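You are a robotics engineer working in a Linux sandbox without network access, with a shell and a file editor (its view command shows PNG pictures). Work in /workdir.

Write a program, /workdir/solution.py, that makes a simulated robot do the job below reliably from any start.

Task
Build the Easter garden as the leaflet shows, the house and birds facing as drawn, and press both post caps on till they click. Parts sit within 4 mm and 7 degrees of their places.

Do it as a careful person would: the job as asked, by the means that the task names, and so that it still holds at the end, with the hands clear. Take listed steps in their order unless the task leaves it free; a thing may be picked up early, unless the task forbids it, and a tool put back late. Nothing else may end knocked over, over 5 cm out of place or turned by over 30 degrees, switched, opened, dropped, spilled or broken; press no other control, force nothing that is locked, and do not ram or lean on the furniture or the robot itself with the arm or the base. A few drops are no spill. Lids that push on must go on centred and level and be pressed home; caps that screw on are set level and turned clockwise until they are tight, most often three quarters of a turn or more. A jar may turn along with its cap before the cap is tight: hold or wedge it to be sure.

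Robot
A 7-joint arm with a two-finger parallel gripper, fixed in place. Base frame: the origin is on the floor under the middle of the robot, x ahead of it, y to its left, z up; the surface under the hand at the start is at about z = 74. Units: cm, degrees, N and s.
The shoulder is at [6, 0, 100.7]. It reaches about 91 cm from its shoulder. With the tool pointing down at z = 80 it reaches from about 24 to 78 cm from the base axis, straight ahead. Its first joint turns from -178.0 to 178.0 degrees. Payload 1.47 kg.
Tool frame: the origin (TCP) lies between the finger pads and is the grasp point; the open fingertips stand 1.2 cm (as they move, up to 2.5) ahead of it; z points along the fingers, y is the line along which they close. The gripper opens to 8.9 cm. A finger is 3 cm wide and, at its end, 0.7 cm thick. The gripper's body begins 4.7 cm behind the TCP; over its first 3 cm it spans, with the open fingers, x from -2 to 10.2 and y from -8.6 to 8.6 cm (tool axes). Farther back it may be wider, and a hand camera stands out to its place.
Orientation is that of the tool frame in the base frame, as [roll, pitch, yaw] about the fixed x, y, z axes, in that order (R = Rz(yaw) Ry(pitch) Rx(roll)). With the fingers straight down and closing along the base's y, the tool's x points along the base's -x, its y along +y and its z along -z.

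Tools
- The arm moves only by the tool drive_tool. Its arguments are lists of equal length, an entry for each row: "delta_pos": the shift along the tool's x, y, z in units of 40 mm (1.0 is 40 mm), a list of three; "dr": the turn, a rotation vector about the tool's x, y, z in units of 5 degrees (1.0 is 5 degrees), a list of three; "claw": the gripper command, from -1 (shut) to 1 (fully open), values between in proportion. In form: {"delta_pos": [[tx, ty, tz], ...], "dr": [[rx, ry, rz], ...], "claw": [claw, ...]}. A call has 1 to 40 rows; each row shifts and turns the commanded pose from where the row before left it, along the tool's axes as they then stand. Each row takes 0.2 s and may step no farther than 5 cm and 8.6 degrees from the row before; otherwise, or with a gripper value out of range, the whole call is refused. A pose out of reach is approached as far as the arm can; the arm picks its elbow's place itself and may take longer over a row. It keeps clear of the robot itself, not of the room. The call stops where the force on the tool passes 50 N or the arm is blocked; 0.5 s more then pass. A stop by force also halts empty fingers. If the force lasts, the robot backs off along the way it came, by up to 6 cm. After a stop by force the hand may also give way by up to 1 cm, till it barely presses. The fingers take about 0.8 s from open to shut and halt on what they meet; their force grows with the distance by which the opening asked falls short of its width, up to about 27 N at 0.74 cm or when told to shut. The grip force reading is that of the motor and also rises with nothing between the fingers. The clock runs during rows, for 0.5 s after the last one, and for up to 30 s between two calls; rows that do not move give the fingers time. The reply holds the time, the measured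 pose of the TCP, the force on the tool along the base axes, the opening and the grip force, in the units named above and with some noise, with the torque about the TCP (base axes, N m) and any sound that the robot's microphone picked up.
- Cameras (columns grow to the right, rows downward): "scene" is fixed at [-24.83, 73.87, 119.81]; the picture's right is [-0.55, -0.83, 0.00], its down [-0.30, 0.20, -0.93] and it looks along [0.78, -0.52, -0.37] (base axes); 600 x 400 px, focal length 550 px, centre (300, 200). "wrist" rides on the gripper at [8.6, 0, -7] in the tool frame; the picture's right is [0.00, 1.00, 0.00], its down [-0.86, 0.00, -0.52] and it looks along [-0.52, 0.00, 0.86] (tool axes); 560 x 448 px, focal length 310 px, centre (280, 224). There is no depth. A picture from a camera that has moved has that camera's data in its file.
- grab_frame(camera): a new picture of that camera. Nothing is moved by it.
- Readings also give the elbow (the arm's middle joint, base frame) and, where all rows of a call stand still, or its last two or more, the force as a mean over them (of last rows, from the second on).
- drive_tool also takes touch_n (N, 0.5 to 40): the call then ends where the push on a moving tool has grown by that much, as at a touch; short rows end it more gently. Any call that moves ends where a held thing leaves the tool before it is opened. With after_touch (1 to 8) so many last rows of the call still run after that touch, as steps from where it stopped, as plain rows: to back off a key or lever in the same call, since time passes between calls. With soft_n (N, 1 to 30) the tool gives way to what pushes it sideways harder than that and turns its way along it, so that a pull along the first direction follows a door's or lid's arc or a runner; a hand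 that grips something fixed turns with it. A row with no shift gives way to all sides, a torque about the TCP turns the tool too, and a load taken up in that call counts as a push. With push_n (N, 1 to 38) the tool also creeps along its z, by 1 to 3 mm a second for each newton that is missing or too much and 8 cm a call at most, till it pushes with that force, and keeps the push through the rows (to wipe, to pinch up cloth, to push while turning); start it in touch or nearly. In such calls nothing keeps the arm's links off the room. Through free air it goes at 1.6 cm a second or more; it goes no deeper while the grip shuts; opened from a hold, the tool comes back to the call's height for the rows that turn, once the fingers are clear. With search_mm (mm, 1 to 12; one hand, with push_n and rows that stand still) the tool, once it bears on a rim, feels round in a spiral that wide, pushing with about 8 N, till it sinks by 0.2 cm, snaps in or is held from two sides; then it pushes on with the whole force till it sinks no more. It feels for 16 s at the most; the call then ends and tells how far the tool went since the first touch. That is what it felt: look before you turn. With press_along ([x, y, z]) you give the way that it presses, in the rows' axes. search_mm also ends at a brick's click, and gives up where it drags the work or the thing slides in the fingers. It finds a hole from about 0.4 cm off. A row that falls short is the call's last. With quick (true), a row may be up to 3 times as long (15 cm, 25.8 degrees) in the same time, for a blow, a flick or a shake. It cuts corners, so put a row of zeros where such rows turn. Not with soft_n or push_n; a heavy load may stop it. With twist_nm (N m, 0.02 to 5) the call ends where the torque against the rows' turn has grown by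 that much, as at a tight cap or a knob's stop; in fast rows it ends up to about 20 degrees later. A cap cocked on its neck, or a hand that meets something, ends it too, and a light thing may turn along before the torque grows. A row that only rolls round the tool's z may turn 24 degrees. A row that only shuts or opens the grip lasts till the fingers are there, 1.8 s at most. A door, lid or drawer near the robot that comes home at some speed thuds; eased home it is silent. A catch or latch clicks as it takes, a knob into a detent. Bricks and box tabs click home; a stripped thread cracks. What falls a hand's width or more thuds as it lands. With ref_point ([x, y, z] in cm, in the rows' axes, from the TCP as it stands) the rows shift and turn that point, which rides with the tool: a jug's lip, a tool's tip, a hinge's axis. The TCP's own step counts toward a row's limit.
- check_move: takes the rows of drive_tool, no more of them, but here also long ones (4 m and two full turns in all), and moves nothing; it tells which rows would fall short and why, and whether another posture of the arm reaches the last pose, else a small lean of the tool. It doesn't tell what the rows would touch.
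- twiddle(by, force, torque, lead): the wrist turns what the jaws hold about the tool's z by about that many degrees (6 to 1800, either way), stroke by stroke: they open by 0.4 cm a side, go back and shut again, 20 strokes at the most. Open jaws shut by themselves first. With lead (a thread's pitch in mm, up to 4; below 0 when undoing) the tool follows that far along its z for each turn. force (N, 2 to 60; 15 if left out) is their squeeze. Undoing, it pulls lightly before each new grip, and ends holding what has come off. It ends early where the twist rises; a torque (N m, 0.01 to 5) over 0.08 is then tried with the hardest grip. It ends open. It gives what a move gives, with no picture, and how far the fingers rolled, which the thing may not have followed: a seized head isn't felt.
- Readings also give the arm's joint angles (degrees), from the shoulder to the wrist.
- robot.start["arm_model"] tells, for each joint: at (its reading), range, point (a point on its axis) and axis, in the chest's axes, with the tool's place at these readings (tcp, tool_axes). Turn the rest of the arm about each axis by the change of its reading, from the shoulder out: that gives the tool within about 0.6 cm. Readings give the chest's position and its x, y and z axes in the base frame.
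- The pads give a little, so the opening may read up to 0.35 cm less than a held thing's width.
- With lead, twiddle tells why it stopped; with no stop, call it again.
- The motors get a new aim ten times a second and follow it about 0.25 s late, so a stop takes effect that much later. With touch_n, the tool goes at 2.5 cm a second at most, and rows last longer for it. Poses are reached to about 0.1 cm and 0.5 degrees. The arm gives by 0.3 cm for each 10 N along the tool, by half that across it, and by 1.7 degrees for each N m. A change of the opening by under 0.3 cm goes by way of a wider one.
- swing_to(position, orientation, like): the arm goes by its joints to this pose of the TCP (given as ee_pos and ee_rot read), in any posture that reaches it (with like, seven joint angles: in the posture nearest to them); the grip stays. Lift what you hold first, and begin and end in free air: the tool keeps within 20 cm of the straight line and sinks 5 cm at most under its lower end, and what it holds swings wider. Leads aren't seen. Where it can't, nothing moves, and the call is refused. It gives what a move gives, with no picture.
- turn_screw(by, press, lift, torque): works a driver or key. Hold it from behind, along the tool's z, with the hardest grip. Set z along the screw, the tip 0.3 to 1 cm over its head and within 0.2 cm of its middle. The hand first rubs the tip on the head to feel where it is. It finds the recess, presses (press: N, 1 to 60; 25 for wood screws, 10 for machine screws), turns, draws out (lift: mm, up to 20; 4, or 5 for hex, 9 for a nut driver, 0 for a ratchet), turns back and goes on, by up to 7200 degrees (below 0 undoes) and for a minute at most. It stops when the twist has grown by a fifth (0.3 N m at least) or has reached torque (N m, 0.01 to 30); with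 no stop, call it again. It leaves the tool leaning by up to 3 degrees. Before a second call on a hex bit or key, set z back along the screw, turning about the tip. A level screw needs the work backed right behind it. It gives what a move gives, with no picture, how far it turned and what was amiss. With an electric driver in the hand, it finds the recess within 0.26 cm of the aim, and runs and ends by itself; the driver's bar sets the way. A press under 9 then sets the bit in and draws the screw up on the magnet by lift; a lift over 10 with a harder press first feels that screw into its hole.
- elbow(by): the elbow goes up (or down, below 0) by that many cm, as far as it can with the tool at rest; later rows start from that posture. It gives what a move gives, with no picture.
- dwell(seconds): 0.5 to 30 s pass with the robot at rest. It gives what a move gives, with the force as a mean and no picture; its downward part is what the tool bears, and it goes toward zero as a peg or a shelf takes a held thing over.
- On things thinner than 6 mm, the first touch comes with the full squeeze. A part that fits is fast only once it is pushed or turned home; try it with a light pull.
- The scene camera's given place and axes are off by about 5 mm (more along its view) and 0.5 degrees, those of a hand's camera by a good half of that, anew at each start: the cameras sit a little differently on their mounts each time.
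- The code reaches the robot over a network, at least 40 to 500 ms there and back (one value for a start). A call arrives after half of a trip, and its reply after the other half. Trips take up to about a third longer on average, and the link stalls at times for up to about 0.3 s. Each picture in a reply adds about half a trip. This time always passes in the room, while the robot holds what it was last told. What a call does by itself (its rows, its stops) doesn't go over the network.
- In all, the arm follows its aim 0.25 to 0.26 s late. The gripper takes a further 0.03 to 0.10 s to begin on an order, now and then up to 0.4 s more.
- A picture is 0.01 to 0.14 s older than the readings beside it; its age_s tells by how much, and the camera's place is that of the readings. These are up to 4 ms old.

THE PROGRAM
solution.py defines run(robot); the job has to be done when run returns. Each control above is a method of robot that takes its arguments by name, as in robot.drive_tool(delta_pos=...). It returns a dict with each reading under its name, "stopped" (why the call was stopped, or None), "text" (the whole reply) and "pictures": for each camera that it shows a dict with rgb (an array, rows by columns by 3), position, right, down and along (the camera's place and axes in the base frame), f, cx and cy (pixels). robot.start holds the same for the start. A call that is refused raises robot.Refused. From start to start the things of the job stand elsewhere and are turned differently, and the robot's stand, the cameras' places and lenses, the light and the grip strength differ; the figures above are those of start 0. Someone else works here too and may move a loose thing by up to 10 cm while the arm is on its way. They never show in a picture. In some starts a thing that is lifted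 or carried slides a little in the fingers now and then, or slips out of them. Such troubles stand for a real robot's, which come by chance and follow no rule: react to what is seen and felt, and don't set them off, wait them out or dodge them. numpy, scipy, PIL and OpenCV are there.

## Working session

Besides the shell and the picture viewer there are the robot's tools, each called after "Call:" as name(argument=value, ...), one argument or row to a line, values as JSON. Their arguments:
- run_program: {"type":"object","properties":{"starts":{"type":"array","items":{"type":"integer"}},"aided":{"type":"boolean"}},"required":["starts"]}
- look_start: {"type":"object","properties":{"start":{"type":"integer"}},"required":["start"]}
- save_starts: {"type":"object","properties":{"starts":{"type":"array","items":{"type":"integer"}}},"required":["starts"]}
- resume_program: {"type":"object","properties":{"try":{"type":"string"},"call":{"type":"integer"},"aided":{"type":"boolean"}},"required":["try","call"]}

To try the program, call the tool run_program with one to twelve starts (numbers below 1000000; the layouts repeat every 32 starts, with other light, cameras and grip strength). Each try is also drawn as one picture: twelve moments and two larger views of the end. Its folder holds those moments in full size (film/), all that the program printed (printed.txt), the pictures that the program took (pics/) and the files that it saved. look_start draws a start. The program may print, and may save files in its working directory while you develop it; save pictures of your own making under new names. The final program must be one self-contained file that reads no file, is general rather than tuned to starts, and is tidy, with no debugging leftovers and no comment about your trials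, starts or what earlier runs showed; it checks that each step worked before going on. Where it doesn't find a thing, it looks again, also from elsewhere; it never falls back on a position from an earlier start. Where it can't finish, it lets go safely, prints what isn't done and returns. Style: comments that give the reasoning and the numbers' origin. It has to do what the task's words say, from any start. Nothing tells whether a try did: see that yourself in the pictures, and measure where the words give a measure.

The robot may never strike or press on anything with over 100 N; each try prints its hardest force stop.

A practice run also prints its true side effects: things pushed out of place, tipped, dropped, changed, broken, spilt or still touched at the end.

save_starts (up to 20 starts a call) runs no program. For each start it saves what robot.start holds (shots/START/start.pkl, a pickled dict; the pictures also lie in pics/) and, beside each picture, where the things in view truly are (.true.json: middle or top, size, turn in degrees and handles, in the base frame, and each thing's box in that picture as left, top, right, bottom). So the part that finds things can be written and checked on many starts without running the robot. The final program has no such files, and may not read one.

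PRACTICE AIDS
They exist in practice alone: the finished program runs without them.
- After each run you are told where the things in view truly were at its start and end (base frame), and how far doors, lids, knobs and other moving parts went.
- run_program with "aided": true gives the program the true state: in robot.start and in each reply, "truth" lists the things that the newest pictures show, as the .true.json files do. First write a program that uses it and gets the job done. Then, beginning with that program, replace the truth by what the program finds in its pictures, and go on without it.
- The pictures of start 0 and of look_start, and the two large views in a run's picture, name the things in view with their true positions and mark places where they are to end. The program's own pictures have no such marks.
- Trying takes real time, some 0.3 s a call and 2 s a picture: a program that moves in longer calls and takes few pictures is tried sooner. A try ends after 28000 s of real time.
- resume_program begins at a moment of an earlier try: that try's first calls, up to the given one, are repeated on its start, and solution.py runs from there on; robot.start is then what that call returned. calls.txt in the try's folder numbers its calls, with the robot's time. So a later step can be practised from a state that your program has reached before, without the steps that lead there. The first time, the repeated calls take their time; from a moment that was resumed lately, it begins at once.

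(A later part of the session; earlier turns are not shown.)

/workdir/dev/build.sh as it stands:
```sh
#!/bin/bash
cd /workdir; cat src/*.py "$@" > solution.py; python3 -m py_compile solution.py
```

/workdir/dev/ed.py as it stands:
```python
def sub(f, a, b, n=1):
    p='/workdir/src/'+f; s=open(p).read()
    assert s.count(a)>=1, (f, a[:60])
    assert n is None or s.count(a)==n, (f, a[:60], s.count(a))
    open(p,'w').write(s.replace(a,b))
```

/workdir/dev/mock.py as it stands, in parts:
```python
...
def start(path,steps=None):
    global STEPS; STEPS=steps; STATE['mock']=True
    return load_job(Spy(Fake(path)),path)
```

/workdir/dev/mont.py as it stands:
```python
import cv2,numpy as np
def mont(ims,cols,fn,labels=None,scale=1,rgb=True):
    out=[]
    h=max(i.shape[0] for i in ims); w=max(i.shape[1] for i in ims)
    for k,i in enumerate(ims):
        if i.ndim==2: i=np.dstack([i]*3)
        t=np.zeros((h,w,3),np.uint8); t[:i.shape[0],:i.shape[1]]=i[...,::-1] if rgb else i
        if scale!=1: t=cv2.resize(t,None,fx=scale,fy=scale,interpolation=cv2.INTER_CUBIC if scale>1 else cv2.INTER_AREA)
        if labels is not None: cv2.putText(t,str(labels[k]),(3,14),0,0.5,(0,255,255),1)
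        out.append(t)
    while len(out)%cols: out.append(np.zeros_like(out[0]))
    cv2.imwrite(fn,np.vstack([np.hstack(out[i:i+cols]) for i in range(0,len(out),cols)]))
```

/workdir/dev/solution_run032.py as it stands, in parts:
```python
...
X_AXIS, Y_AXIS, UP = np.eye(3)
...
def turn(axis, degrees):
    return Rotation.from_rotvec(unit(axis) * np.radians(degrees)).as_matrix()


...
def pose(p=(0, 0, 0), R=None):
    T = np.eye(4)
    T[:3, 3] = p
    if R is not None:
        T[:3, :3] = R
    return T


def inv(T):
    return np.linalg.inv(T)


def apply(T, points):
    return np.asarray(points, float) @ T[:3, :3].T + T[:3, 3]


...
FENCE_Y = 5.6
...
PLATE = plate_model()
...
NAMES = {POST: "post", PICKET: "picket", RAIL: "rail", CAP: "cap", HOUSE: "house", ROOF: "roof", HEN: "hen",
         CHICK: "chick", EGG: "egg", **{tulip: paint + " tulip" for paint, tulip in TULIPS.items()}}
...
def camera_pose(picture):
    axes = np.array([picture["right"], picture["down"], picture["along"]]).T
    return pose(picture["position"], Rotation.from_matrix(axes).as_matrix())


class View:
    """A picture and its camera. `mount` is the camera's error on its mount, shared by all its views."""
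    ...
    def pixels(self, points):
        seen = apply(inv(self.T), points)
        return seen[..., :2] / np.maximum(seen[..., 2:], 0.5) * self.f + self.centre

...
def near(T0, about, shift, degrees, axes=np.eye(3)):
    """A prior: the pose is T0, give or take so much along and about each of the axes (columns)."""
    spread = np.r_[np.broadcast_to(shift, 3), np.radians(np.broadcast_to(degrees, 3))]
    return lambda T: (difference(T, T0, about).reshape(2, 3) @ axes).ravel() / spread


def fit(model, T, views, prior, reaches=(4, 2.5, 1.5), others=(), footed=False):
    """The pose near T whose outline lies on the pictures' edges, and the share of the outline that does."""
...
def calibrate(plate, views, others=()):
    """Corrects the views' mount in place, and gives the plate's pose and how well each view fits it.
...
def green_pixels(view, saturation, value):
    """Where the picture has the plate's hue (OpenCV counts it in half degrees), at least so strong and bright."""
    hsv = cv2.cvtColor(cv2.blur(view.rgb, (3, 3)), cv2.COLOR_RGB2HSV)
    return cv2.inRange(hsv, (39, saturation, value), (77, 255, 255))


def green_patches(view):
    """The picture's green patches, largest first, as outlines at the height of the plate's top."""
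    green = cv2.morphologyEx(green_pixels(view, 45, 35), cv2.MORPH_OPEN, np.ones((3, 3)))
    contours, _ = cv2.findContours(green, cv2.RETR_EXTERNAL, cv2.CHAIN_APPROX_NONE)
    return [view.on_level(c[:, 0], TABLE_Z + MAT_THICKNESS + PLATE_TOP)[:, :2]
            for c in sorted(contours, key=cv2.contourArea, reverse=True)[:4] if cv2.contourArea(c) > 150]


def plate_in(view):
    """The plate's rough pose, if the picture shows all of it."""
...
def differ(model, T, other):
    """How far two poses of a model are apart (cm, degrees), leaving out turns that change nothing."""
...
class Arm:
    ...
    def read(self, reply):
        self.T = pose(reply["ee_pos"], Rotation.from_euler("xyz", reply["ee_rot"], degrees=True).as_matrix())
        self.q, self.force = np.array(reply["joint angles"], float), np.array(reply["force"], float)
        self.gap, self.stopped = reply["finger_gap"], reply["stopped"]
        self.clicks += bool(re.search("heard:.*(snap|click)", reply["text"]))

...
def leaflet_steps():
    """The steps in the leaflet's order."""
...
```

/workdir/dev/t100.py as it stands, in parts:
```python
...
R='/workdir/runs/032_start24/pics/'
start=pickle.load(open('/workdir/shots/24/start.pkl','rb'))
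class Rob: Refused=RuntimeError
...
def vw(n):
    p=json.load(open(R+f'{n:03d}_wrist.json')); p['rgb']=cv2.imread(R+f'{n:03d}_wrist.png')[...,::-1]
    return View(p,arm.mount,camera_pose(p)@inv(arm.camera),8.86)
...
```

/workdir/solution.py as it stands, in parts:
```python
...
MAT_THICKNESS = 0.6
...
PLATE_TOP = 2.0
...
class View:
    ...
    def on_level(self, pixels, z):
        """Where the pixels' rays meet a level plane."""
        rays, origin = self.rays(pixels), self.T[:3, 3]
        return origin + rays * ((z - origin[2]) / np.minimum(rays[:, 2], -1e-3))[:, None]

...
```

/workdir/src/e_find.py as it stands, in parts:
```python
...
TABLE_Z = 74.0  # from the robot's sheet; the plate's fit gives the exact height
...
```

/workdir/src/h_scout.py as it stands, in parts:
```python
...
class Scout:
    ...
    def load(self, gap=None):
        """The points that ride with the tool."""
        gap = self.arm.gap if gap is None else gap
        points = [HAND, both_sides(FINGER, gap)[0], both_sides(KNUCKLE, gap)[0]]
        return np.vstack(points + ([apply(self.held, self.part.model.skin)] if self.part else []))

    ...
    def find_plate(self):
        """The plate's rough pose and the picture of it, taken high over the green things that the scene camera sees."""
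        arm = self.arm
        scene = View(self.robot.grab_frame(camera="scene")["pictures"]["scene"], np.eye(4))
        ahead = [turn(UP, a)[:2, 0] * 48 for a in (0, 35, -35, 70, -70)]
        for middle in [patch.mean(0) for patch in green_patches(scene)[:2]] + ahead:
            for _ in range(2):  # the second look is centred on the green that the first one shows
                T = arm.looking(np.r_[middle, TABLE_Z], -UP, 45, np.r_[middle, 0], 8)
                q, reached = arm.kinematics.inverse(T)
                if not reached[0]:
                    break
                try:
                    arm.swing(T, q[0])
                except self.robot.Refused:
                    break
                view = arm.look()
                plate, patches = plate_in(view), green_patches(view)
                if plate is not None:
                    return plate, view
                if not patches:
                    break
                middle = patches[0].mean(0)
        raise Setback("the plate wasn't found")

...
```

```bash
cd /workdir/dev; cat > t101.py <<'E'
from lib import *
# true end positions as reported (base frame): right post, left post, rail, house, roof, tulips, hen, one chick
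D={
28:dict(pk=[(54.6,32.6),(52.1,35.0),(49.7,37.4),(47.3,39.8),(44.9,42.2),(42.5,44.6)],po=[(57.0,30.1),(40.1,47.1)],rail=(48.6,38.6,-45),house=(38.2,41.3,-45),roof=(38.2,41.3),tu=[(48.8,32.1),(51.1,29.8),(53.4,27.4)],hen=(44.3,35.2,-46),ch=(43.6,28.9,-45)),
29:dict(pk=[(58.1,36.1),(55.7,38.5),(53.3,40.9),(50.9,43.3),(48.5,45.8),(46.1,48.2)],po=[(60.6,33.6),(43.6,50.7)],rail=(52.1,42.1,-45),house=(41.8,44.9,-44),roof=(41.7,44.9),tu=[(52.3,35.6),(54.7,33.3),(57.1,31.1)],hen=(47.8,38.8,-45),ch=(47.1,32.4,-45)),
30:dict(pk=[(54.5,39.7),(52.1,42.1),(49.7,44.5),(47.3,46.9),(44.9,49.3),(42.5,51.8)],po=[(57.0,37.2),(40.0,54.2)],rail=(48.5,45.7,-45),house=(38.2,48.4,-45),roof=(38.2,48.4),tu=[(48.8,39.2),(51.1,36.9),(53.5,34.5)],hen=(44.2,42.4,-45),ch=(37.6,41.6,-45)),
31:dict(pk=[(56.6,-10.5),(56.6,-7.1),(56.6,-3.7),(56.6,-0.3),(56.6,3.1),(56.6,6.5)],po=[(56.6,-14.0),(56.7,10.0)],rail=(56.7,-2.1,-90),house=(51.3,7.2,-90),roof=(51.3,7.2),tu=[(52.2,-6.8),(52.2,-10.1),(52.2,-13.4)],hen=(51.2,-1.4,-90),ch=(46.2,-5.4,-91)),
56:dict(pk=[(58.1,29.1),(55.7,31.5),(53.3,33.9),(50.9,36.3),(48.5,38.7),(46.1,41.1)],po=[(60.6,26.6),(43.6,43.6)],rail=(52.1,35.1,-45),house=(41.8,37.8,-45),roof=(41.8,37.8),tu=[(52.4,28.6),(54.7,26.3),(57.0,23.9)],hen=(47.8,31.7,-45),ch=(47.2,25.3,-46)),
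44:dict(pk=[(61.6,32.5),(59.2,34.9),(56.8,37.4),(54.4,39.8),(52.0,42.2),(49.6,44.6)],po=[(64.1,30.1),(47.2,47.1)],rail=(55.6,38.6,-45),house=(45.3,41.3,-45),roof=(45.2,41.3),tu=[(56.0,32.1),(58.2,29.6),(60.5,27.4)],hen=(51.3,35.2,-45),ch=(44.7,34.5,-45)),
45:dict(pk=[(61.8,33.0),(59.4,35.4),(56.9,37.7),(54.4,40.1),(52.0,42.4),(49.5,44.7)],po=[(64.3,30.6),(47.0,47.2)],rail=(55.7,38.9,-44),house=(45.2,41.3,-44),roof=(45.2,41.3),tu=[(56.2,32.4),(58.5,30.1),(60.9,27.8)],hen=(51.5,35.4,-43),ch=(50.9,29.0,-43)),
46:dict(pk=[(51.7,-15.6),(51.7,-12.1),(51.7,-8.8),(51.7,-5.3),(51.7,-1.9),(51.7,1.4)],po=[(51.7,-19.1),(51.7,5.0)],rail=(51.7,-7.1,-90),house=(46.3,2.2,-90),roof=(46.3,2.2),tu=[(47.3,-11.8),(47.3,-15.1),(47.3,-18.4)],hen=(46.3,-6.4,-90),ch=(41.3,-10.4,-93)),
47:dict(pk=[(56.6,-15.5),(56.6,-12.1),(56.6,-8.7),(56.6,-5.3),(56.6,-1.9),(56.6,1.5)],po=[(56.7,-19.0),(56.6,5.0)],rail=(56.7,-7.0,-90),house=(51.2,2.2,-90),roof=(51.2,2.2),tu=[(52.2,-11.8),(52.3,-15.1),(52.2,-18.3)],hen=(51.3,-6.4,-90),ch=(46.2,-10.4,-92)),
48:dict(pk=[(43.9,43.2),(41.5,45.6),(39.1,48.0),(36.7,50.5),(34.3,52.8),(31.9,55.3)],po=[(46.4,40.8),(29.4,57.7)],rail=(37.9,49.2,-45),house=(27.5,51.9,-45),roof=(27.5,52.0),tu=[(38.1,42.8),(40.5,40.4),(42.8,38.1)],hen=(33.6,45.9,-45),ch=(27.0,45.2,-45))}
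steps=leaflet_steps(); tiles=[]
for s,d in D.items():
    a,b=np.array(d['po']); yw=np.degrees(np.arctan2(*(a-b)[::-1])); Rz=turn(UP,yw); P=pose(np.r_[(a+b)/2,0]-Rz@[0,FENCE_Y,0],Rz)
    places=np.array([apply(P@st.on_plate,st.model.middle)[:2] for st in steps])
    pts=d['pk']+d['po']+[d['rail'][:2],d['house'][:2],d['roof']]+d['tu']+[d['hen'][:2],d['ch'][:2]]
    worst=max(np.linalg.norm(places-p,axis=1).min() for p in np.array(pts))
    dy=max(abs(d[k][2]-yw) for k in('rail','house','hen','ch'))
    # parts that the report leaves out: fit them in the last four pictures
    R=glob.glob(f'/workdir/runs/03[45]_start{s}')[0]+'/pics/'; N=sorted(int(os.path.basename(f).split('_')[0]) for f in glob.glob(R+'*_wrist.png'))
    j0=json.load(open(R+'000_wrist.json')); 
    def vw(n,mount):
        p=json.load(open(R+f'{n:03d}_wrist.json')); p['rgb']=cv2.imread(R+f'{n:03d}_wrist.png')[...,::-1]
        return View(p,mount,camera_pose(p)@inv(CAM),8.86)
    st=pickle.load(open('/workdir/shots/24/start.pkl','rb')); CAM=inv(pose(st['ee_pos'],Rotation.from_euler('xyz',st['ee_rot'],degrees=True).as_matrix()))@camera_pose(st['pictures']['wrist'])
    mount=np.eye(4); first=[vw(n,mount) for n in N[1:5]]; pl=plate_in(first[0])
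    if pl is None: first=[vw(n,mount) for n in N[2:6]]; pl=plate_in(first[0])
    pl,sup=calibrate(pl,first,[]); views=[vw(n,mount) for n in N[-4:]]
    P[2,3]=pl[2,3]; shapes=[(x.model,P@x.on_plate) for x in steps]
    P,sp=fit(PLATE,P,views,near(P,PLATE.middle,(0.3,0.3,0.01),(0.01,0.01,1.5)),(7,4,2.5,1.5),shapes); out=[]
    for k in (9,10,17,18,19):
        x=steps[k]; T0=P@x.on_plate; oth=[(PLATE,P)]+[(y.model,P@y.on_plate) for y in steps if y is not x]
        T,su=fit(x.model,T0,views,near(T0,(0,0,0),0.3,5),others=oth); sh,tu=differ(x.model,T,T0); out.append(f'{NAMES[x.model]} {10*sh:.1f}mm {tu:.0f}d ({su:.2f})')
    print(s,f'listed: worst {10*worst:.1f} mm, {dy:.1f} deg |',', '.join(out),flush=True)
    v=max(views,key=lambda v:-(v.T[:3,3]-P[:3,3])@P[:3,1]); c=v.pixels(apply(P,[0,0,4.])); 
    x=v.pixels(apply(P,[5,0,4.]))-c; ang=np.degrees(np.arctan2(x[1],x[0])); M=cv2.getRotationMatrix2D(tuple(map(float,c)),ang,1.15); M[:,2]+=np.array([240,150])-c
    im=cv2.warpAffine(v.rgb,M,(480,290),flags=cv2.INTER_CUBIC); im=(255*(im/255.)**.8).astype(np.uint8); cv2.putText(im,str(s),(4,18),0,.6,(255,255,0),2); tiles.append(im)
tiles+=[np.zeros_like(tiles[0])]*2
cv2.imwrite('v/ends.png',np.vstack([np.hstack(tiles[i:i+3]) for i in range(0,12,3)])[...,::-1])
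E
OMP_NUM_THREADS=1 python3 -W ignore t101.py
```

```text
Traceback (most recent call last):
  File "/workdir/dev/t101.py", line 30, in <module>
    pl,sup=calibrate(pl,first,[]); views=[vw(n,mount) for n in N[-4:]]
           ~~~~~~~~~^^^^^^^^^^^^^
  File "/workdir/dev/../src/d_vision.py", line 192, in calibrate
    matches = [m for view in views for m in match(PLATE, alone(view), [view], 2, others)]
                                                         ~~~~~^^^^^^
  File "/workdir/dev/../src/d_vision.py", line 180, in alone
    T = shifted(plate, by)
  File "/workdir/dev/../src/a_geom.py", line 76, in shifted
    return pose(T[:3, 3] + by, T[:3, :3])
                ~^^^^^^^
TypeError: 'NoneType' object is not subscriptable
```

```bash
cd /workdir/dev; python3 - <<'E'
s=open('t101.py').read()
a=s.index("    mount=np.eye(4); first="); b=s.index("    pl,sup=calibrate")
s=s[:a]+"""    mount=np.eye(4)
    for k0 in range(1,8):
        first=[vw(n,mount) for n in N[k0:k0+4]]; pl=plate_in(first[0])
        if pl is not None: break
    if k0>1: print('  plate found in picture',k0,N[k0])
"""+s[b:]
open('t101.py','w').write(s)
E
OMP_NUM_THREADS=1 python3 -W ignore t101.py
```

```text
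  plate found in picture 5 18
28 listed: worst 0.7 mm, 0.8 deg | cap 0.6mm 1d (0.75), cap 0.6mm 1d (0.96), chick 0.6mm 2d (0.89), chick 0.6mm 1d (0.85), egg 0.2mm 1d (0.85)
29 listed: worst 1.6 mm, 1.2 deg | cap 0.4mm 0d (0.98), cap 0.3mm 1d (1.00), chick 0.3mm 1d (0.97), chick 0.2mm 1d (0.97), egg 0.3mm 1d (0.92)
30 listed: worst 0.9 mm, 0.0 deg | cap 0.2mm 1d (0.91), cap 0.7mm 1d (0.92), chick 0.3mm 1d (0.90), chick 0.1mm 1d (0.89), egg 0.3mm 1d (0.95)
31 listed: worst 1.1 mm, 0.8 deg | cap 0.3mm 3d (0.87), cap 0.6mm 2d (0.95), chick 0.5mm 2d (0.84), chick 0.5mm 1d (0.90), egg 0.6mm 1d (0.90)
56 listed: worst 0.6 mm, 1.0 deg | cap 0.7mm 4d (0.87), cap 0.9mm 2d (0.84), chick 0.8mm 1d (0.71), chick 0.1mm 4d (0.75), egg 0.4mm 3d (0.77)
44 listed: worst 1.6 mm, 0.2 deg | cap 0.4mm 1d (0.93), cap 0.3mm 1d (0.94), chick 0.2mm 1d (0.88), chick 0.5mm 0d (0.84), egg 0.3mm 2d (0.91)
45 listed: worst 1.3 mm, 0.8 deg | cap 0.4mm 2d (0.83), cap 0.3mm 1d (0.89), chick 0.3mm 1d (0.83), chick 0.1mm 1d (0.79), egg 0.3mm 2d (0.86)
46 listed: worst 0.5 mm, 3.0 deg | cap 0.5mm 2d (0.97), cap 0.4mm 2d (0.97), chick 0.3mm 1d (0.97), chick 0.2mm 1d (0.95), egg 0.3mm 2d (0.97)
  plate found in picture 7 25
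47 listed: worst 1.5 mm, 2.2 deg | cap 0.6mm 1d (0.90), cap 0.5mm 1d (0.90), chick 1.1mm 1d (0.82), chick 0.6mm 1d (0.89), egg 0.9mm 4d (0.88)
48 listed: worst 1.2 mm, 0.2 deg | cap 0.2mm 2d (0.97), cap 0.4mm 1d (0.90), chick 0.4mm 1d (0.91), chick 0.2mm 1d (0.97), egg 0.3mm 1d (0.96)
```

View /workdir/dev/v/ends.png

```text
The path /workdir/dev/v/ends.png does not exist. Please provide a valid path.
```

```bash
cd /workdir; sed -n 1,75p src/e_find.py; sed -n 170,202p src/d_vision.py
```

```text
# ---------------------------------------------------------------------------------------------
# Finding things by their paint
# ---------------------------------------------------------------------------------------------

TABLE_Z = 74.0  # from the robot's sheet; the plate's fit gives the exact height


def green_pixels(view, saturation, value):
    """Where the picture has the plate's hue (OpenCV counts it in half degrees), at least so strong and bright."""
    hsv = cv2.cvtColor(cv2.blur(view.rgb, (3, 3)), cv2.COLOR_RGB2HSV)
    return cv2.inRange(hsv, (39, saturation, value), (77, 255, 255))


def green_patches(view):
    """The picture's green patches, largest first, as outlines at the height of the plate's top."""
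    green = cv2.morphologyEx(green_pixels(view, 45, 35), cv2.MORPH_OPEN, np.ones((3, 3)))
    contours, _ = cv2.findContours(green, cv2.RETR_EXTERNAL, cv2.CHAIN_APPROX_NONE)
    return [view.on_level(c[:, 0], TABLE_Z + MAT_THICKNESS + PLATE_TOP)[:, :2]
            for c in sorted(contours, key=cv2.contourArea, reverse=True)[:4] if cv2.contourArea(c) > 150]


def plate_in(view):
    """The plate's rough pose, if the picture shows all of it."""
    for patch in green_patches(view):
        corners = cv2.boxPoints(cv2.minAreaRect(patch.astype(np.float32)))
        short, long = sorted(np.diff(corners[:3], axis=0), key=np.linalg.norm)
        if abs(np.linalg.norm(long) - 28) < 2.5 and abs(np.linalg.norm(short) - 15) < 2.5:
            heading = np.degrees(np.arctan2(long[1], long[0]))
            poses = [pose((*corners.mean(0), TABLE_Z + MAT_THICKNESS), turn(UP, heading + half)) for half in (0, 180)]
            # The outline fits either way round; the holes tell the back from the front.
            fits = [fit(PLATE, T, [view], near(T, PLATE.middle, 1, (0.1, 0.1, 3)), (8, 5, 3, 2)) for T in poses]
            T, support = max(fits, key=lambda f: f[1])
            if support > 0.6:
                return T
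    return None


# Hue (degrees) and saturation, the scatter along and across the saturation's direction, and the
# brightness as a multiple of the mat's with the scatter of its logarithm. The mat is taken as grey.
PAINTS = {
    "mat": (0, 0.0, 0.05, 0.04, 0.95, 0.40), "table": (36, 0.38, 0.06, 0.015, 2.3, 0.40),
    "wood": (36, 0.43, 0.06, 0.02, 2.2, 0.40), "green": (109, 0.54, 0.10, 0.025, 2.1, 0.40),
    "hole": (110, 0.40, 0.35, 0.30, 0.6, 0.60), "white": (44, 0.07, 0.05, 0.03, 2.9, 0.28),
    "cream": (43.5, 0.27, 0.045, 0.013, 2.6, 0.28), "brown": (25, 0.40, 0.08, 0.05, 0.8, 0.30),
    "yellow": (46, 0.74, 0.09, 0.04, 2.5, 0.30), "orange": (22, 0.68, 0.11, 0.04, 1.9, 0.40),
    "red": (3, 0.68, 0.10, 0.025, 2.1, 0.35), "pink": (345, 0.38, 0.05, 0.03, 2.6, 0.30),
    "purple": (274, 0.41, 0.06, 0.035, 1.9, 0.35), "blue": (209, 0.48, 0.08, 0.035, 2.3, 0.35),
    "teal": (176, 0.54, 0.12, 0.05, 1.7, 0.35), "stem": (118, 0.41, 0.08, 0.04, 1.25, 0.35),
    "black": (40, 0.25, 0.25, 0.10, 0.6, 0.50), "glare": (37, 0.27, 0.06, 0.02, 3.8, 0.15),
    "shaded cream": (40, 0.40, 0.05, 0.012, 1.7, 0.40),  # lit only by the table beside it
}
ANY_PAINT = -2.5  # log density of a colour that nothing explains, on the scale of Evidence.likeness
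SURE = 3.0  # no pixel counts for more than this, for or against


class Evidence:
    """How much better each pixel of a view suits a paint than what is known to be there."""

    def __init__(self, view, world, skip=()):
        self.view, self.cache = view, {}
        expected, blocked = self.sketch(world, skip)
        self.open = view.clear & ~blocked
        rgb = view.rgb / world.tint.astype(np.float32)
        hue, saturation, self.value = cv2.split(cv2.cvtColor(rgb, cv2.COLOR_RGB2HSV))
        self.chroma = cv2.polarToCart(saturation, hue, angleInDegrees=True)
        # Dark pixels are grainy, and a clipped channel bends the hue.
        clipped = view.rgb.max(2) > 248
        self.doubt = (1.5 / (self.value + 5)) ** 2 + np.float32(0.05 ** 2) * clipped
        levels = [self.value[::4, ::4][(where & self.open)[::4, ::4]] / PAINTS[paint][4]
                  for paint, where in expected.items()]
        self.brightness = np.log((self.value + 1) / np.float32(np.median(np.concatenate(levels + [[55.0]]))))
        # Beyond the table lie the grey floor and the robot's stand. Bare wood shines, up to a clipped white.
        beyond = ~np.any(list(expected.values()), axis=0)

    The plate lies level; seen from several sides, its holes tell its place from the camera's error.
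    """
    mount, level = views[0].mount, np.eye(6)[[0, 1, 2, 5]]
    spread = np.r_[0.3, 0.3, 0.5, np.radians([0.3] * 3)]  # the mount's error, as the robot's sheet gives it

    def alone(view):
        """That error puts the plate up to 2 cm off, another way in each view, and so out of the edges' reach."""
        best, support = plate, 0.0
        for by in sorted(box(*[np.arange(-1.6, 1.7, 0.8)] * 2, (0,)), key=np.linalg.norm):
            T = shifted(plate, by)
            fitted = fit(PLATE, T, [view], near(T, PLATE.middle, 1, 1), (8, 5, 3, 2), others)
            best, support = max((best, support), fitted, key=lambda f: f[1])
            if support > 0.8:
                break
        return best

    def errors(x):
        mount[:] = nudged(np.eye(4), x[:6], np.zeros(3))
        T = nudged(plate, x[6:] @ level, plate[:3, 3])
        return np.concatenate([misses(T, *m[:4]) * np.sqrt(m[4]) for m in matches] + [x[:6] / spread])

    matches = [m for view in views for m in match(PLATE, alone(view), [view], 2, others)]
    for tolerance, reach in ((8, 4), (0.8, 2.5), (0.5, 1.5), (0.3, 1.5)):  # px
        x = np.r_[difference(mount, np.eye(4), np.zeros(3)), np.zeros(4)]
        x = least_squares(errors, x, loss="cauchy", f_scale=tolerance, x_scale=np.r_[spread, 0.3, 0.3, 0.3, 0.01],
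                          max_nfev=15).x
        errors(x)
        plate = nudged(plate, x[6:] @ level, plate[:3, 3])
        matches = match(PLATE, plate, views, reach, others)
    for view in views:
        view.mask_fingers()
    return plate, [on_edges(plate, [m]) for m in matches]
```

```bash
cd /workdir/dev; ls -d v ../v 2>&1; mkdir -p /workdir/v; sed -i "s#'v/ends.png'#'/workdir/v/ends.png'#" t101.py; OMP_NUM_THREADS=1 python3 -W ignore t101.py >/dev/null; ls -la /workdir/v/ends.png
cat > t102.py <<'E'
from lib import *
st=pickle.load(open('/workdir/shots/24/start.pkl','rb')); CAM=inv(pose(st['ee_pos'],Rotation.from_euler('xyz',st['ee_rot'],degrees=True).as_matrix()))@camera_pose(st['pictures']['wrist'])
tiles=[]
for s,n in ((28,5),(47,7)):
    R=glob.glob(f'/workdir/runs/03[45]_start{s}')[0]+'/pics/'; N=sorted(int(os.path.basename(f).split('_')[0]) for f in glob.glob(R+'*_wrist.png'))
    print(s,sorted(os.listdir(R),key=lambda f:int(f.split('_')[0]))[:30:2])
    for k in N[1:n+1]:
        p=json.load(open(R+f'{k:03d}_wrist.json')); p['rgb']=cv2.imread(R+f'{k:03d}_wrist.png')[...,::-1]
        v=View(p,np.eye(4),camera_pose(p)@inv(CAM),8.86); pl=plate_in(v)
        sizes=[np.round(sorted(cv2.minAreaRect(q.astype(np.float32))[1]),1) for q in green_patches(v)[:2]]
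        print(k,v.T[:3,3].round(),sizes,pl is not None)
        im=v.rgb.copy(); g=cv2.morphologyEx(green_pixels(v,45,35),cv2.MORPH_OPEN,np.ones((3,3))); cs,_=cv2.findContours(g,cv2.RETR_EXTERNAL,cv2.CHAIN_APPROX_NONE); im=np.ascontiguousarray(im); cv2.drawContours(im,cs,-1,(255,0,255),1)
        cv2.putText(im,f'{s}:{k}',(4,18),0,.6,(255,255,0),2); tiles.append(cv2.resize(im,(400,320)))
cv2.imwrite('/workdir/v/a.png',np.vstack([np.hstack(tiles[i:i+4]) for i in range(0,12,4)])[...,::-1])
E
OMP_NUM_THREADS=1 python3 -W ignore t102.py
```

```text
ls: cannot access 'v': No such file or directory
../v
-rw-r--r-- 1 agent agent 2044151 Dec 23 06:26 /workdir/v/ends.png
28 ['000_scene.png', '000_scene.json', '001_scene.png', '004_wrist.json', '008_wrist.png', '011_wrist.png', '015_wrist.json', '018_wrist.json', '023_wrist.json', '027_wrist.json', '031_wrist.png', '036_wrist.png', '040_wrist.png', '043_wrist.json', '047_wrist.png']
4 [ 41.  38. 119.] [array([18.9, 31.1]), array([ 6.3, 14.6])] False
8 [ 45.  33. 119.] [array([19. , 31.2]), array([ 6.2, 14.1])] False
11 [ 62.  42. 119.] [array([18.4, 31.5]), array([ 2.5, 11.2])] False
15 [ 45.  33. 119.] [array([19. , 31.2]), array([ 6.3, 14.1])] False
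18 [ 48.   0. 119.] [array([16. , 28.8])] True
47 ['000_scene.png', '000_scene.json', '001_scene.png', '004_wrist.json', '008_wrist.png', '011_wrist.png', '015_wrist.json', '018_wrist.json', '022_wrist.json', '025_wrist.json', '029_wrist.png', '032_wrist.json', '036_wrist.png', '040_wrist.png', '043_wrist.json']
4 [ 48.  -6. 119.] [array([18.8, 28.3]), array([ 4.1, 12.7])] False
8 [ 51.  -8. 119.] [array([18.9, 28.2]), array([ 5.9, 14.2])] False
11 [ 69. -23. 119.] [array([18.3, 28.1]), array([ 2.5, 10.9])] False
15 [ 50. -10. 119.] [array([18.9, 28.2]), array([ 6.1, 13.8])] False
18 [ 48.   0. 119.] [array([18.7, 28.3]), array([ 5.5, 14.8])] False
22 [ 51.  -8. 119.] [array([18.9, 28.2]), array([ 6. , 14.3])] False
25 [ 39.  28. 119.] [array([17. , 29.8]), array([4.8, 7.5])] True
```

View /workdir/v/ends.png

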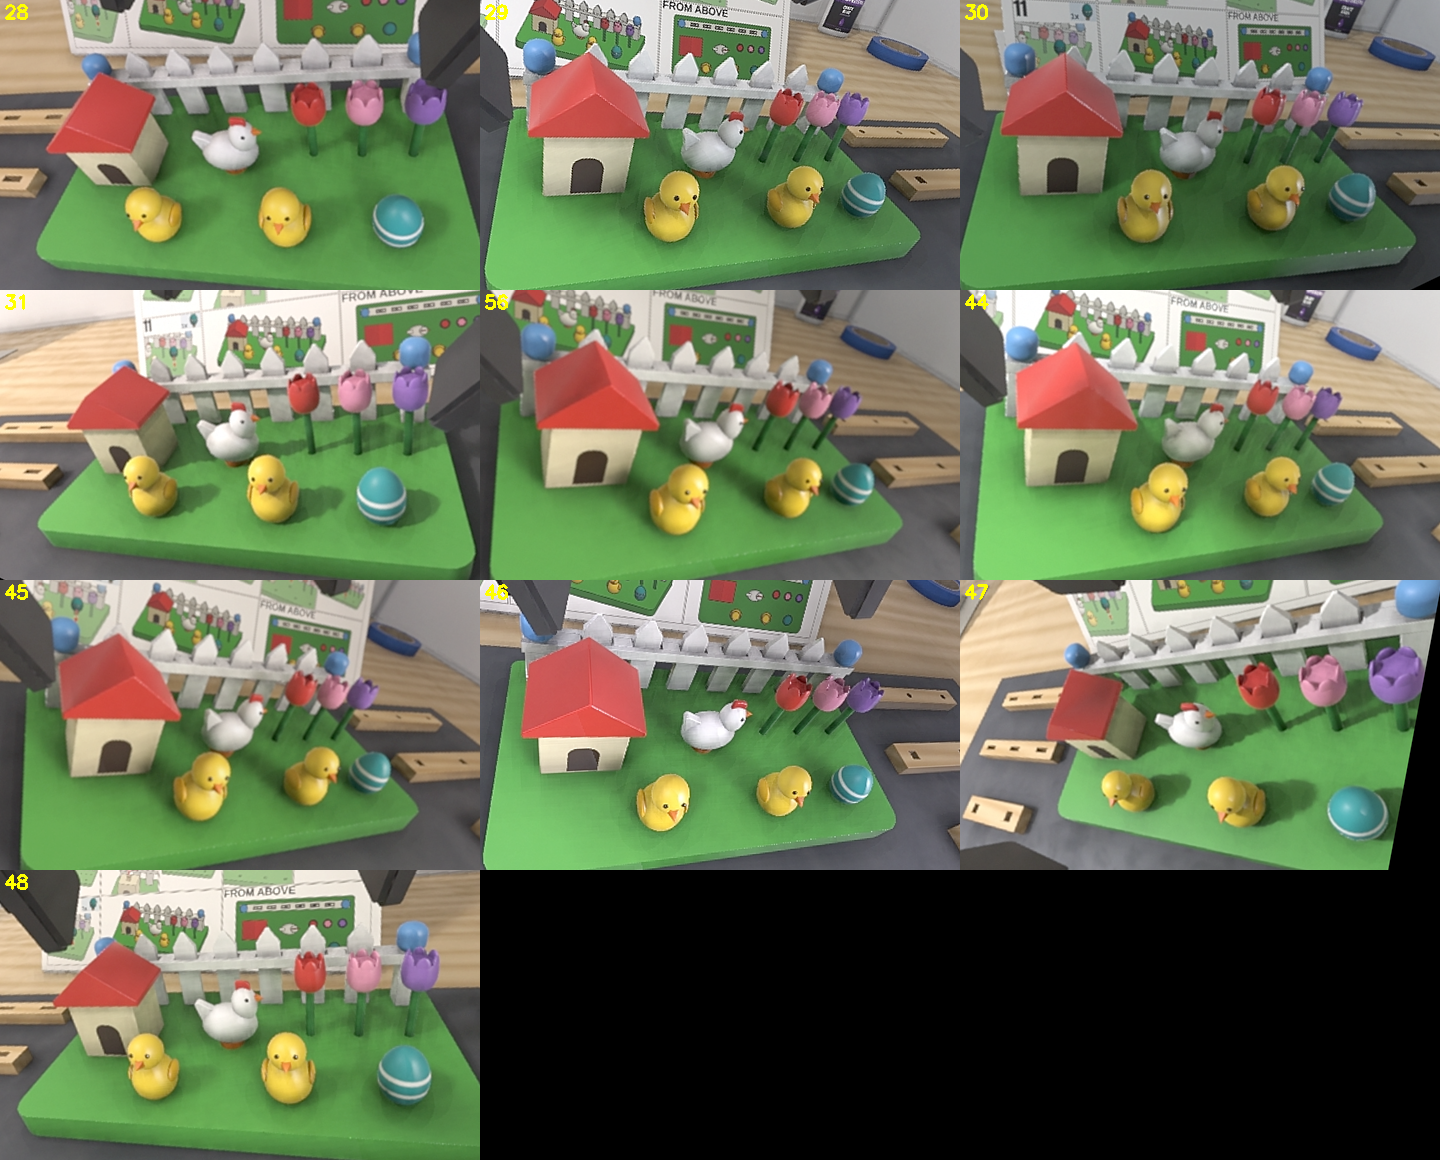

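View /workdir/v/a.png

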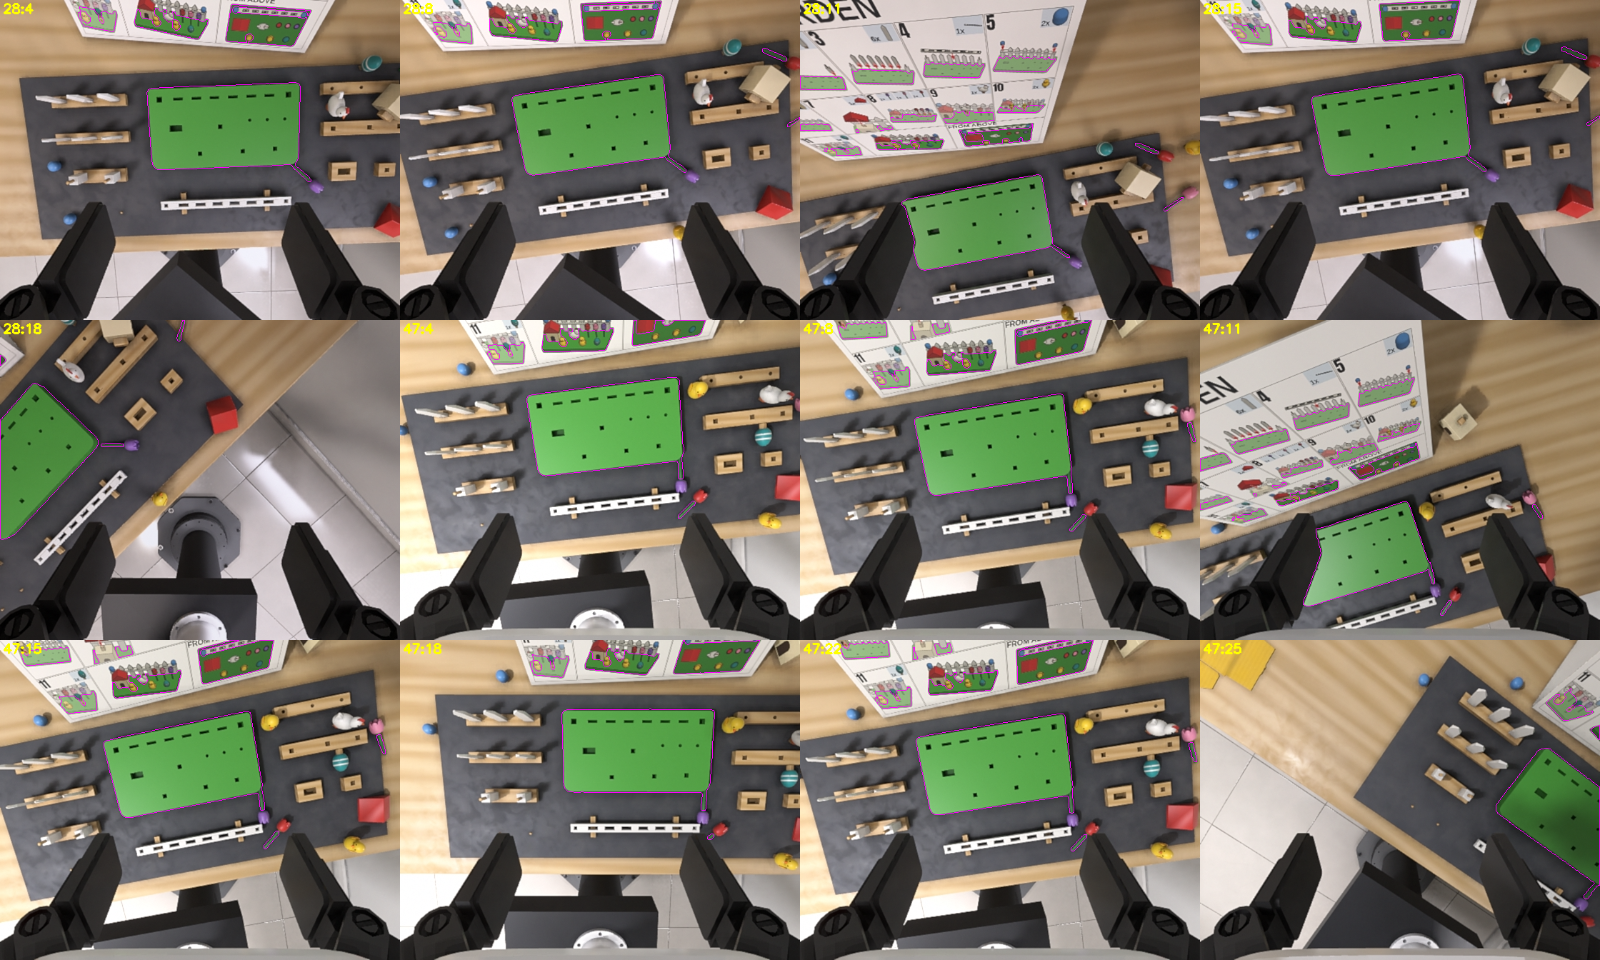

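```bash
cd /workdir/dev; cp ../solution.py solution_run035.py; rm -rf /tmp/src_old; cp -r ../src /tmp/src_old; grep -n "green_patches\|green_pixels" ../src/*.py
cat > e201.py <<'E'
from ed import sub
sub('e_find.py','''def green_patches(view):
    """The picture's green patches, largest first, as outlines at the height of the plate's top."""
    green = cv2.morphologyEx(green_pixels(view, 45, 35), cv2.MORPH_OPEN, np.ones((3, 3)))
    contours, _ = cv2.findContours(green, cv2.RETR_EXTERNAL, cv2.CHAIN_APPROX_NONE)
    return [view.on_level(c[:, 0], TABLE_Z + MAT_THICKNESS + PLATE_TOP)[:, :2]
''','''def green_patches(view, narrowest=3):
    """The picture's green patches, largest first, as outlines at the height of the plate's top.

    Their holes are filled, and what juts out of them narrower than `narrowest` pixels is cut off.
    """
    green = green_pixels(view, 45, 35)
    for width in (3, narrowest):
        green = cv2.morphologyEx(green, cv2.MORPH_OPEN, cv2.getStructuringElement(cv2.MORPH_ELLIPSE, (width, width)))
        contours, _ = cv2.findContours(green, cv2.RETR_EXTERNAL, cv2.CHAIN_APPROX_NONE)
        cv2.drawContours(green, contours, -1, 255, cv2.FILLED)
    return [view.on_level(c[:, 0], TABLE_Z + MAT_THICKNESS + PLATE_TOP)[:, :2]
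''')
sub('e_find.py','''    for patch in green_patches(view):
        corners''','''    # A green stem or the bluish green egg may lie against it; from 45 cm the egg is 19 px wide, the plate over 100.
    for patch in green_patches(view, 25):
        corners''')
E
PYTHONPATH=. python3 e201.py; awk 'length>120' ../src/*.py | wc -l
cat > t103.py <<'E'
from lib import *
st=pickle.load(open('/workdir/shots/24/start.pkl','rb')); CAM=inv(pose(st['ee_pos'],Rotation.from_euler('xyz',st['ee_rot'],degrees=True).as_matrix()))@camera_pose(st['pictures']['wrist'])
out={}
for R in sorted(glob.glob('/workdir/runs/0[23]*_start*/pics/')):
    N=sorted(int(os.path.basename(f).split('_')[0]) for f in glob.glob(R+'*_wrist.png'))
    for k in N[1:9]:
        p=json.load(open(R+f'{k:03d}_wrist.json'))
        if abs(p['position'][2]-119)>0.7: break
        p['rgb']=cv2.imread(R+f'{k:03d}_wrist.png')[...,::-1]
        v=View(p,np.eye(4),camera_pose(p)@inv(CAM),8.86); out[R.split('/')[3],k]=plate_in(v)
    if os.path.exists(R+'001_scene.png'):
        p=json.load(open(R+'001_scene.json')); p['rgb']=cv2.imread(R+'001_scene.png')[...,::-1]
        out[R.split('/')[3],'scene']=[q.mean(0) for q in green_patches(View(p,np.eye(4)))[:2]]
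pickle.dump(out,open(sys.argv[1],'wb'))
E
(SRC=/tmp/src_old OMP_NUM_THREADS=1 python3 -W ignore t103.py /tmp/old.pkl &  OMP_NUM_THREADS=1 python3 -W ignore t103.py /tmp/new.pkl; wait)
python3 - <<'E'
import pickle,numpy as np
a,b=(pickle.load(open(f'/tmp/{n}.pkl','rb')) for n in('old','new'))
W=[k for k in a if k[1]!='scene']
print(len(W),'old',sum(a[k] is not None for k in W),'new',sum(b[k] is not None for k in W))
for k in W:
    if a[k] is None or b[k] is None: print(k,a[k] is not None,b[k] is not None)
    elif np.abs(a[k]-b[k]).max()>0.15: print(k,'differs',np.abs(a[k]-b[k]).max().round(2))
print('scene shift',max(np.linalg.norm(a[k][0]-b[k][0]) for k in a if k[1]=='scene'))
E
```

```text
../src/e_find.py:10:def green_pixels(view, saturation, value):
../src/e_find.py:16:def green_patches(view):
../src/e_find.py:18:    green = cv2.morphologyEx(green_pixels(view, 45, 35), cv2.MORPH_OPEN, np.ones((3, 3)))
../src/e_find.py:26:    for patch in green_patches(view):
../src/e_find.py:345:        view.heeded = np.float32(cv2.erode(green_pixels(view, 85, 5), np.ones((5, 5), np.uint8)) == 0)
../src/h_scout.py:97:        for middle in [patch.mean(0) for patch in green_patches(scene)[:2]] + ahead:
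../src/h_scout.py:108:                plate, patches = plate_in(view), green_patches(view)
0
64 old 48 new 62
('021_start15', 3) False True
('021_start15', 5) False True
('021_start15', 8) False True
('021_start15', 10) False True
('021_start15', 13) False True
('021_start15', 15) False True
('021_start15', 17) True False
('034_start28', 4) False True
('034_start28', 8) False True
('034_start28', 11) False True
('034_start28', 15) False True
('035_start47', 4) False True
('035_start47', 8) False True
('035_start47', 11) False True
('035_start47', 15) False True
('035_start47', 18) False True
('035_start47', 22) False True
('035_start47', 25) True False
scene shift 0.2239562719967947
```

```bash
cd /workdir; ./dev/build.sh; grep -c "development hooks" solution.py; md5sum solution.py; diff dev/solution_run035.py solution.py
```

```text
0
055c6747a01c8bab627681272f5f93f9  solution.py
639,642c639,648
< def green_patches(view):
<     """The picture's green patches, largest first, as outlines at the height of the plate's top."""
<     green = cv2.morphologyEx(green_pixels(view, 45, 35), cv2.MORPH_OPEN, np.ones((3, 3)))
<     contours, _ = cv2.findContours(green, cv2.RETR_EXTERNAL, cv2.CHAIN_APPROX_NONE)
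---
> def green_patches(view, narrowest=3):
>     """The picture's green patches, largest first, as outlines at the height of the plate's top.
> 
>     Their holes are filled, and what juts out of them narrower than `narrowest` pixels is cut off.
>     """
>     green = green_pixels(view, 45, 35)
>     for width in (3, narrowest):
>         green = cv2.morphologyEx(green, cv2.MORPH_OPEN, cv2.getStructuringElement(cv2.MORPH_ELLIPSE, (width, width)))
>         contours, _ = cv2.findContours(green, cv2.RETR_EXTERNAL, cv2.CHAIN_APPROX_NONE)
>         cv2.drawContours(green, contours, -1, 255, cv2.FILLED)
649c655,656
<     for patch in green_patches(view):
---
>     # A green stem or the bluish green egg may lie against it; from 45 cm the egg is 19 px wide, the plate over 100.
>     for patch in green_patches(view, 25):
```

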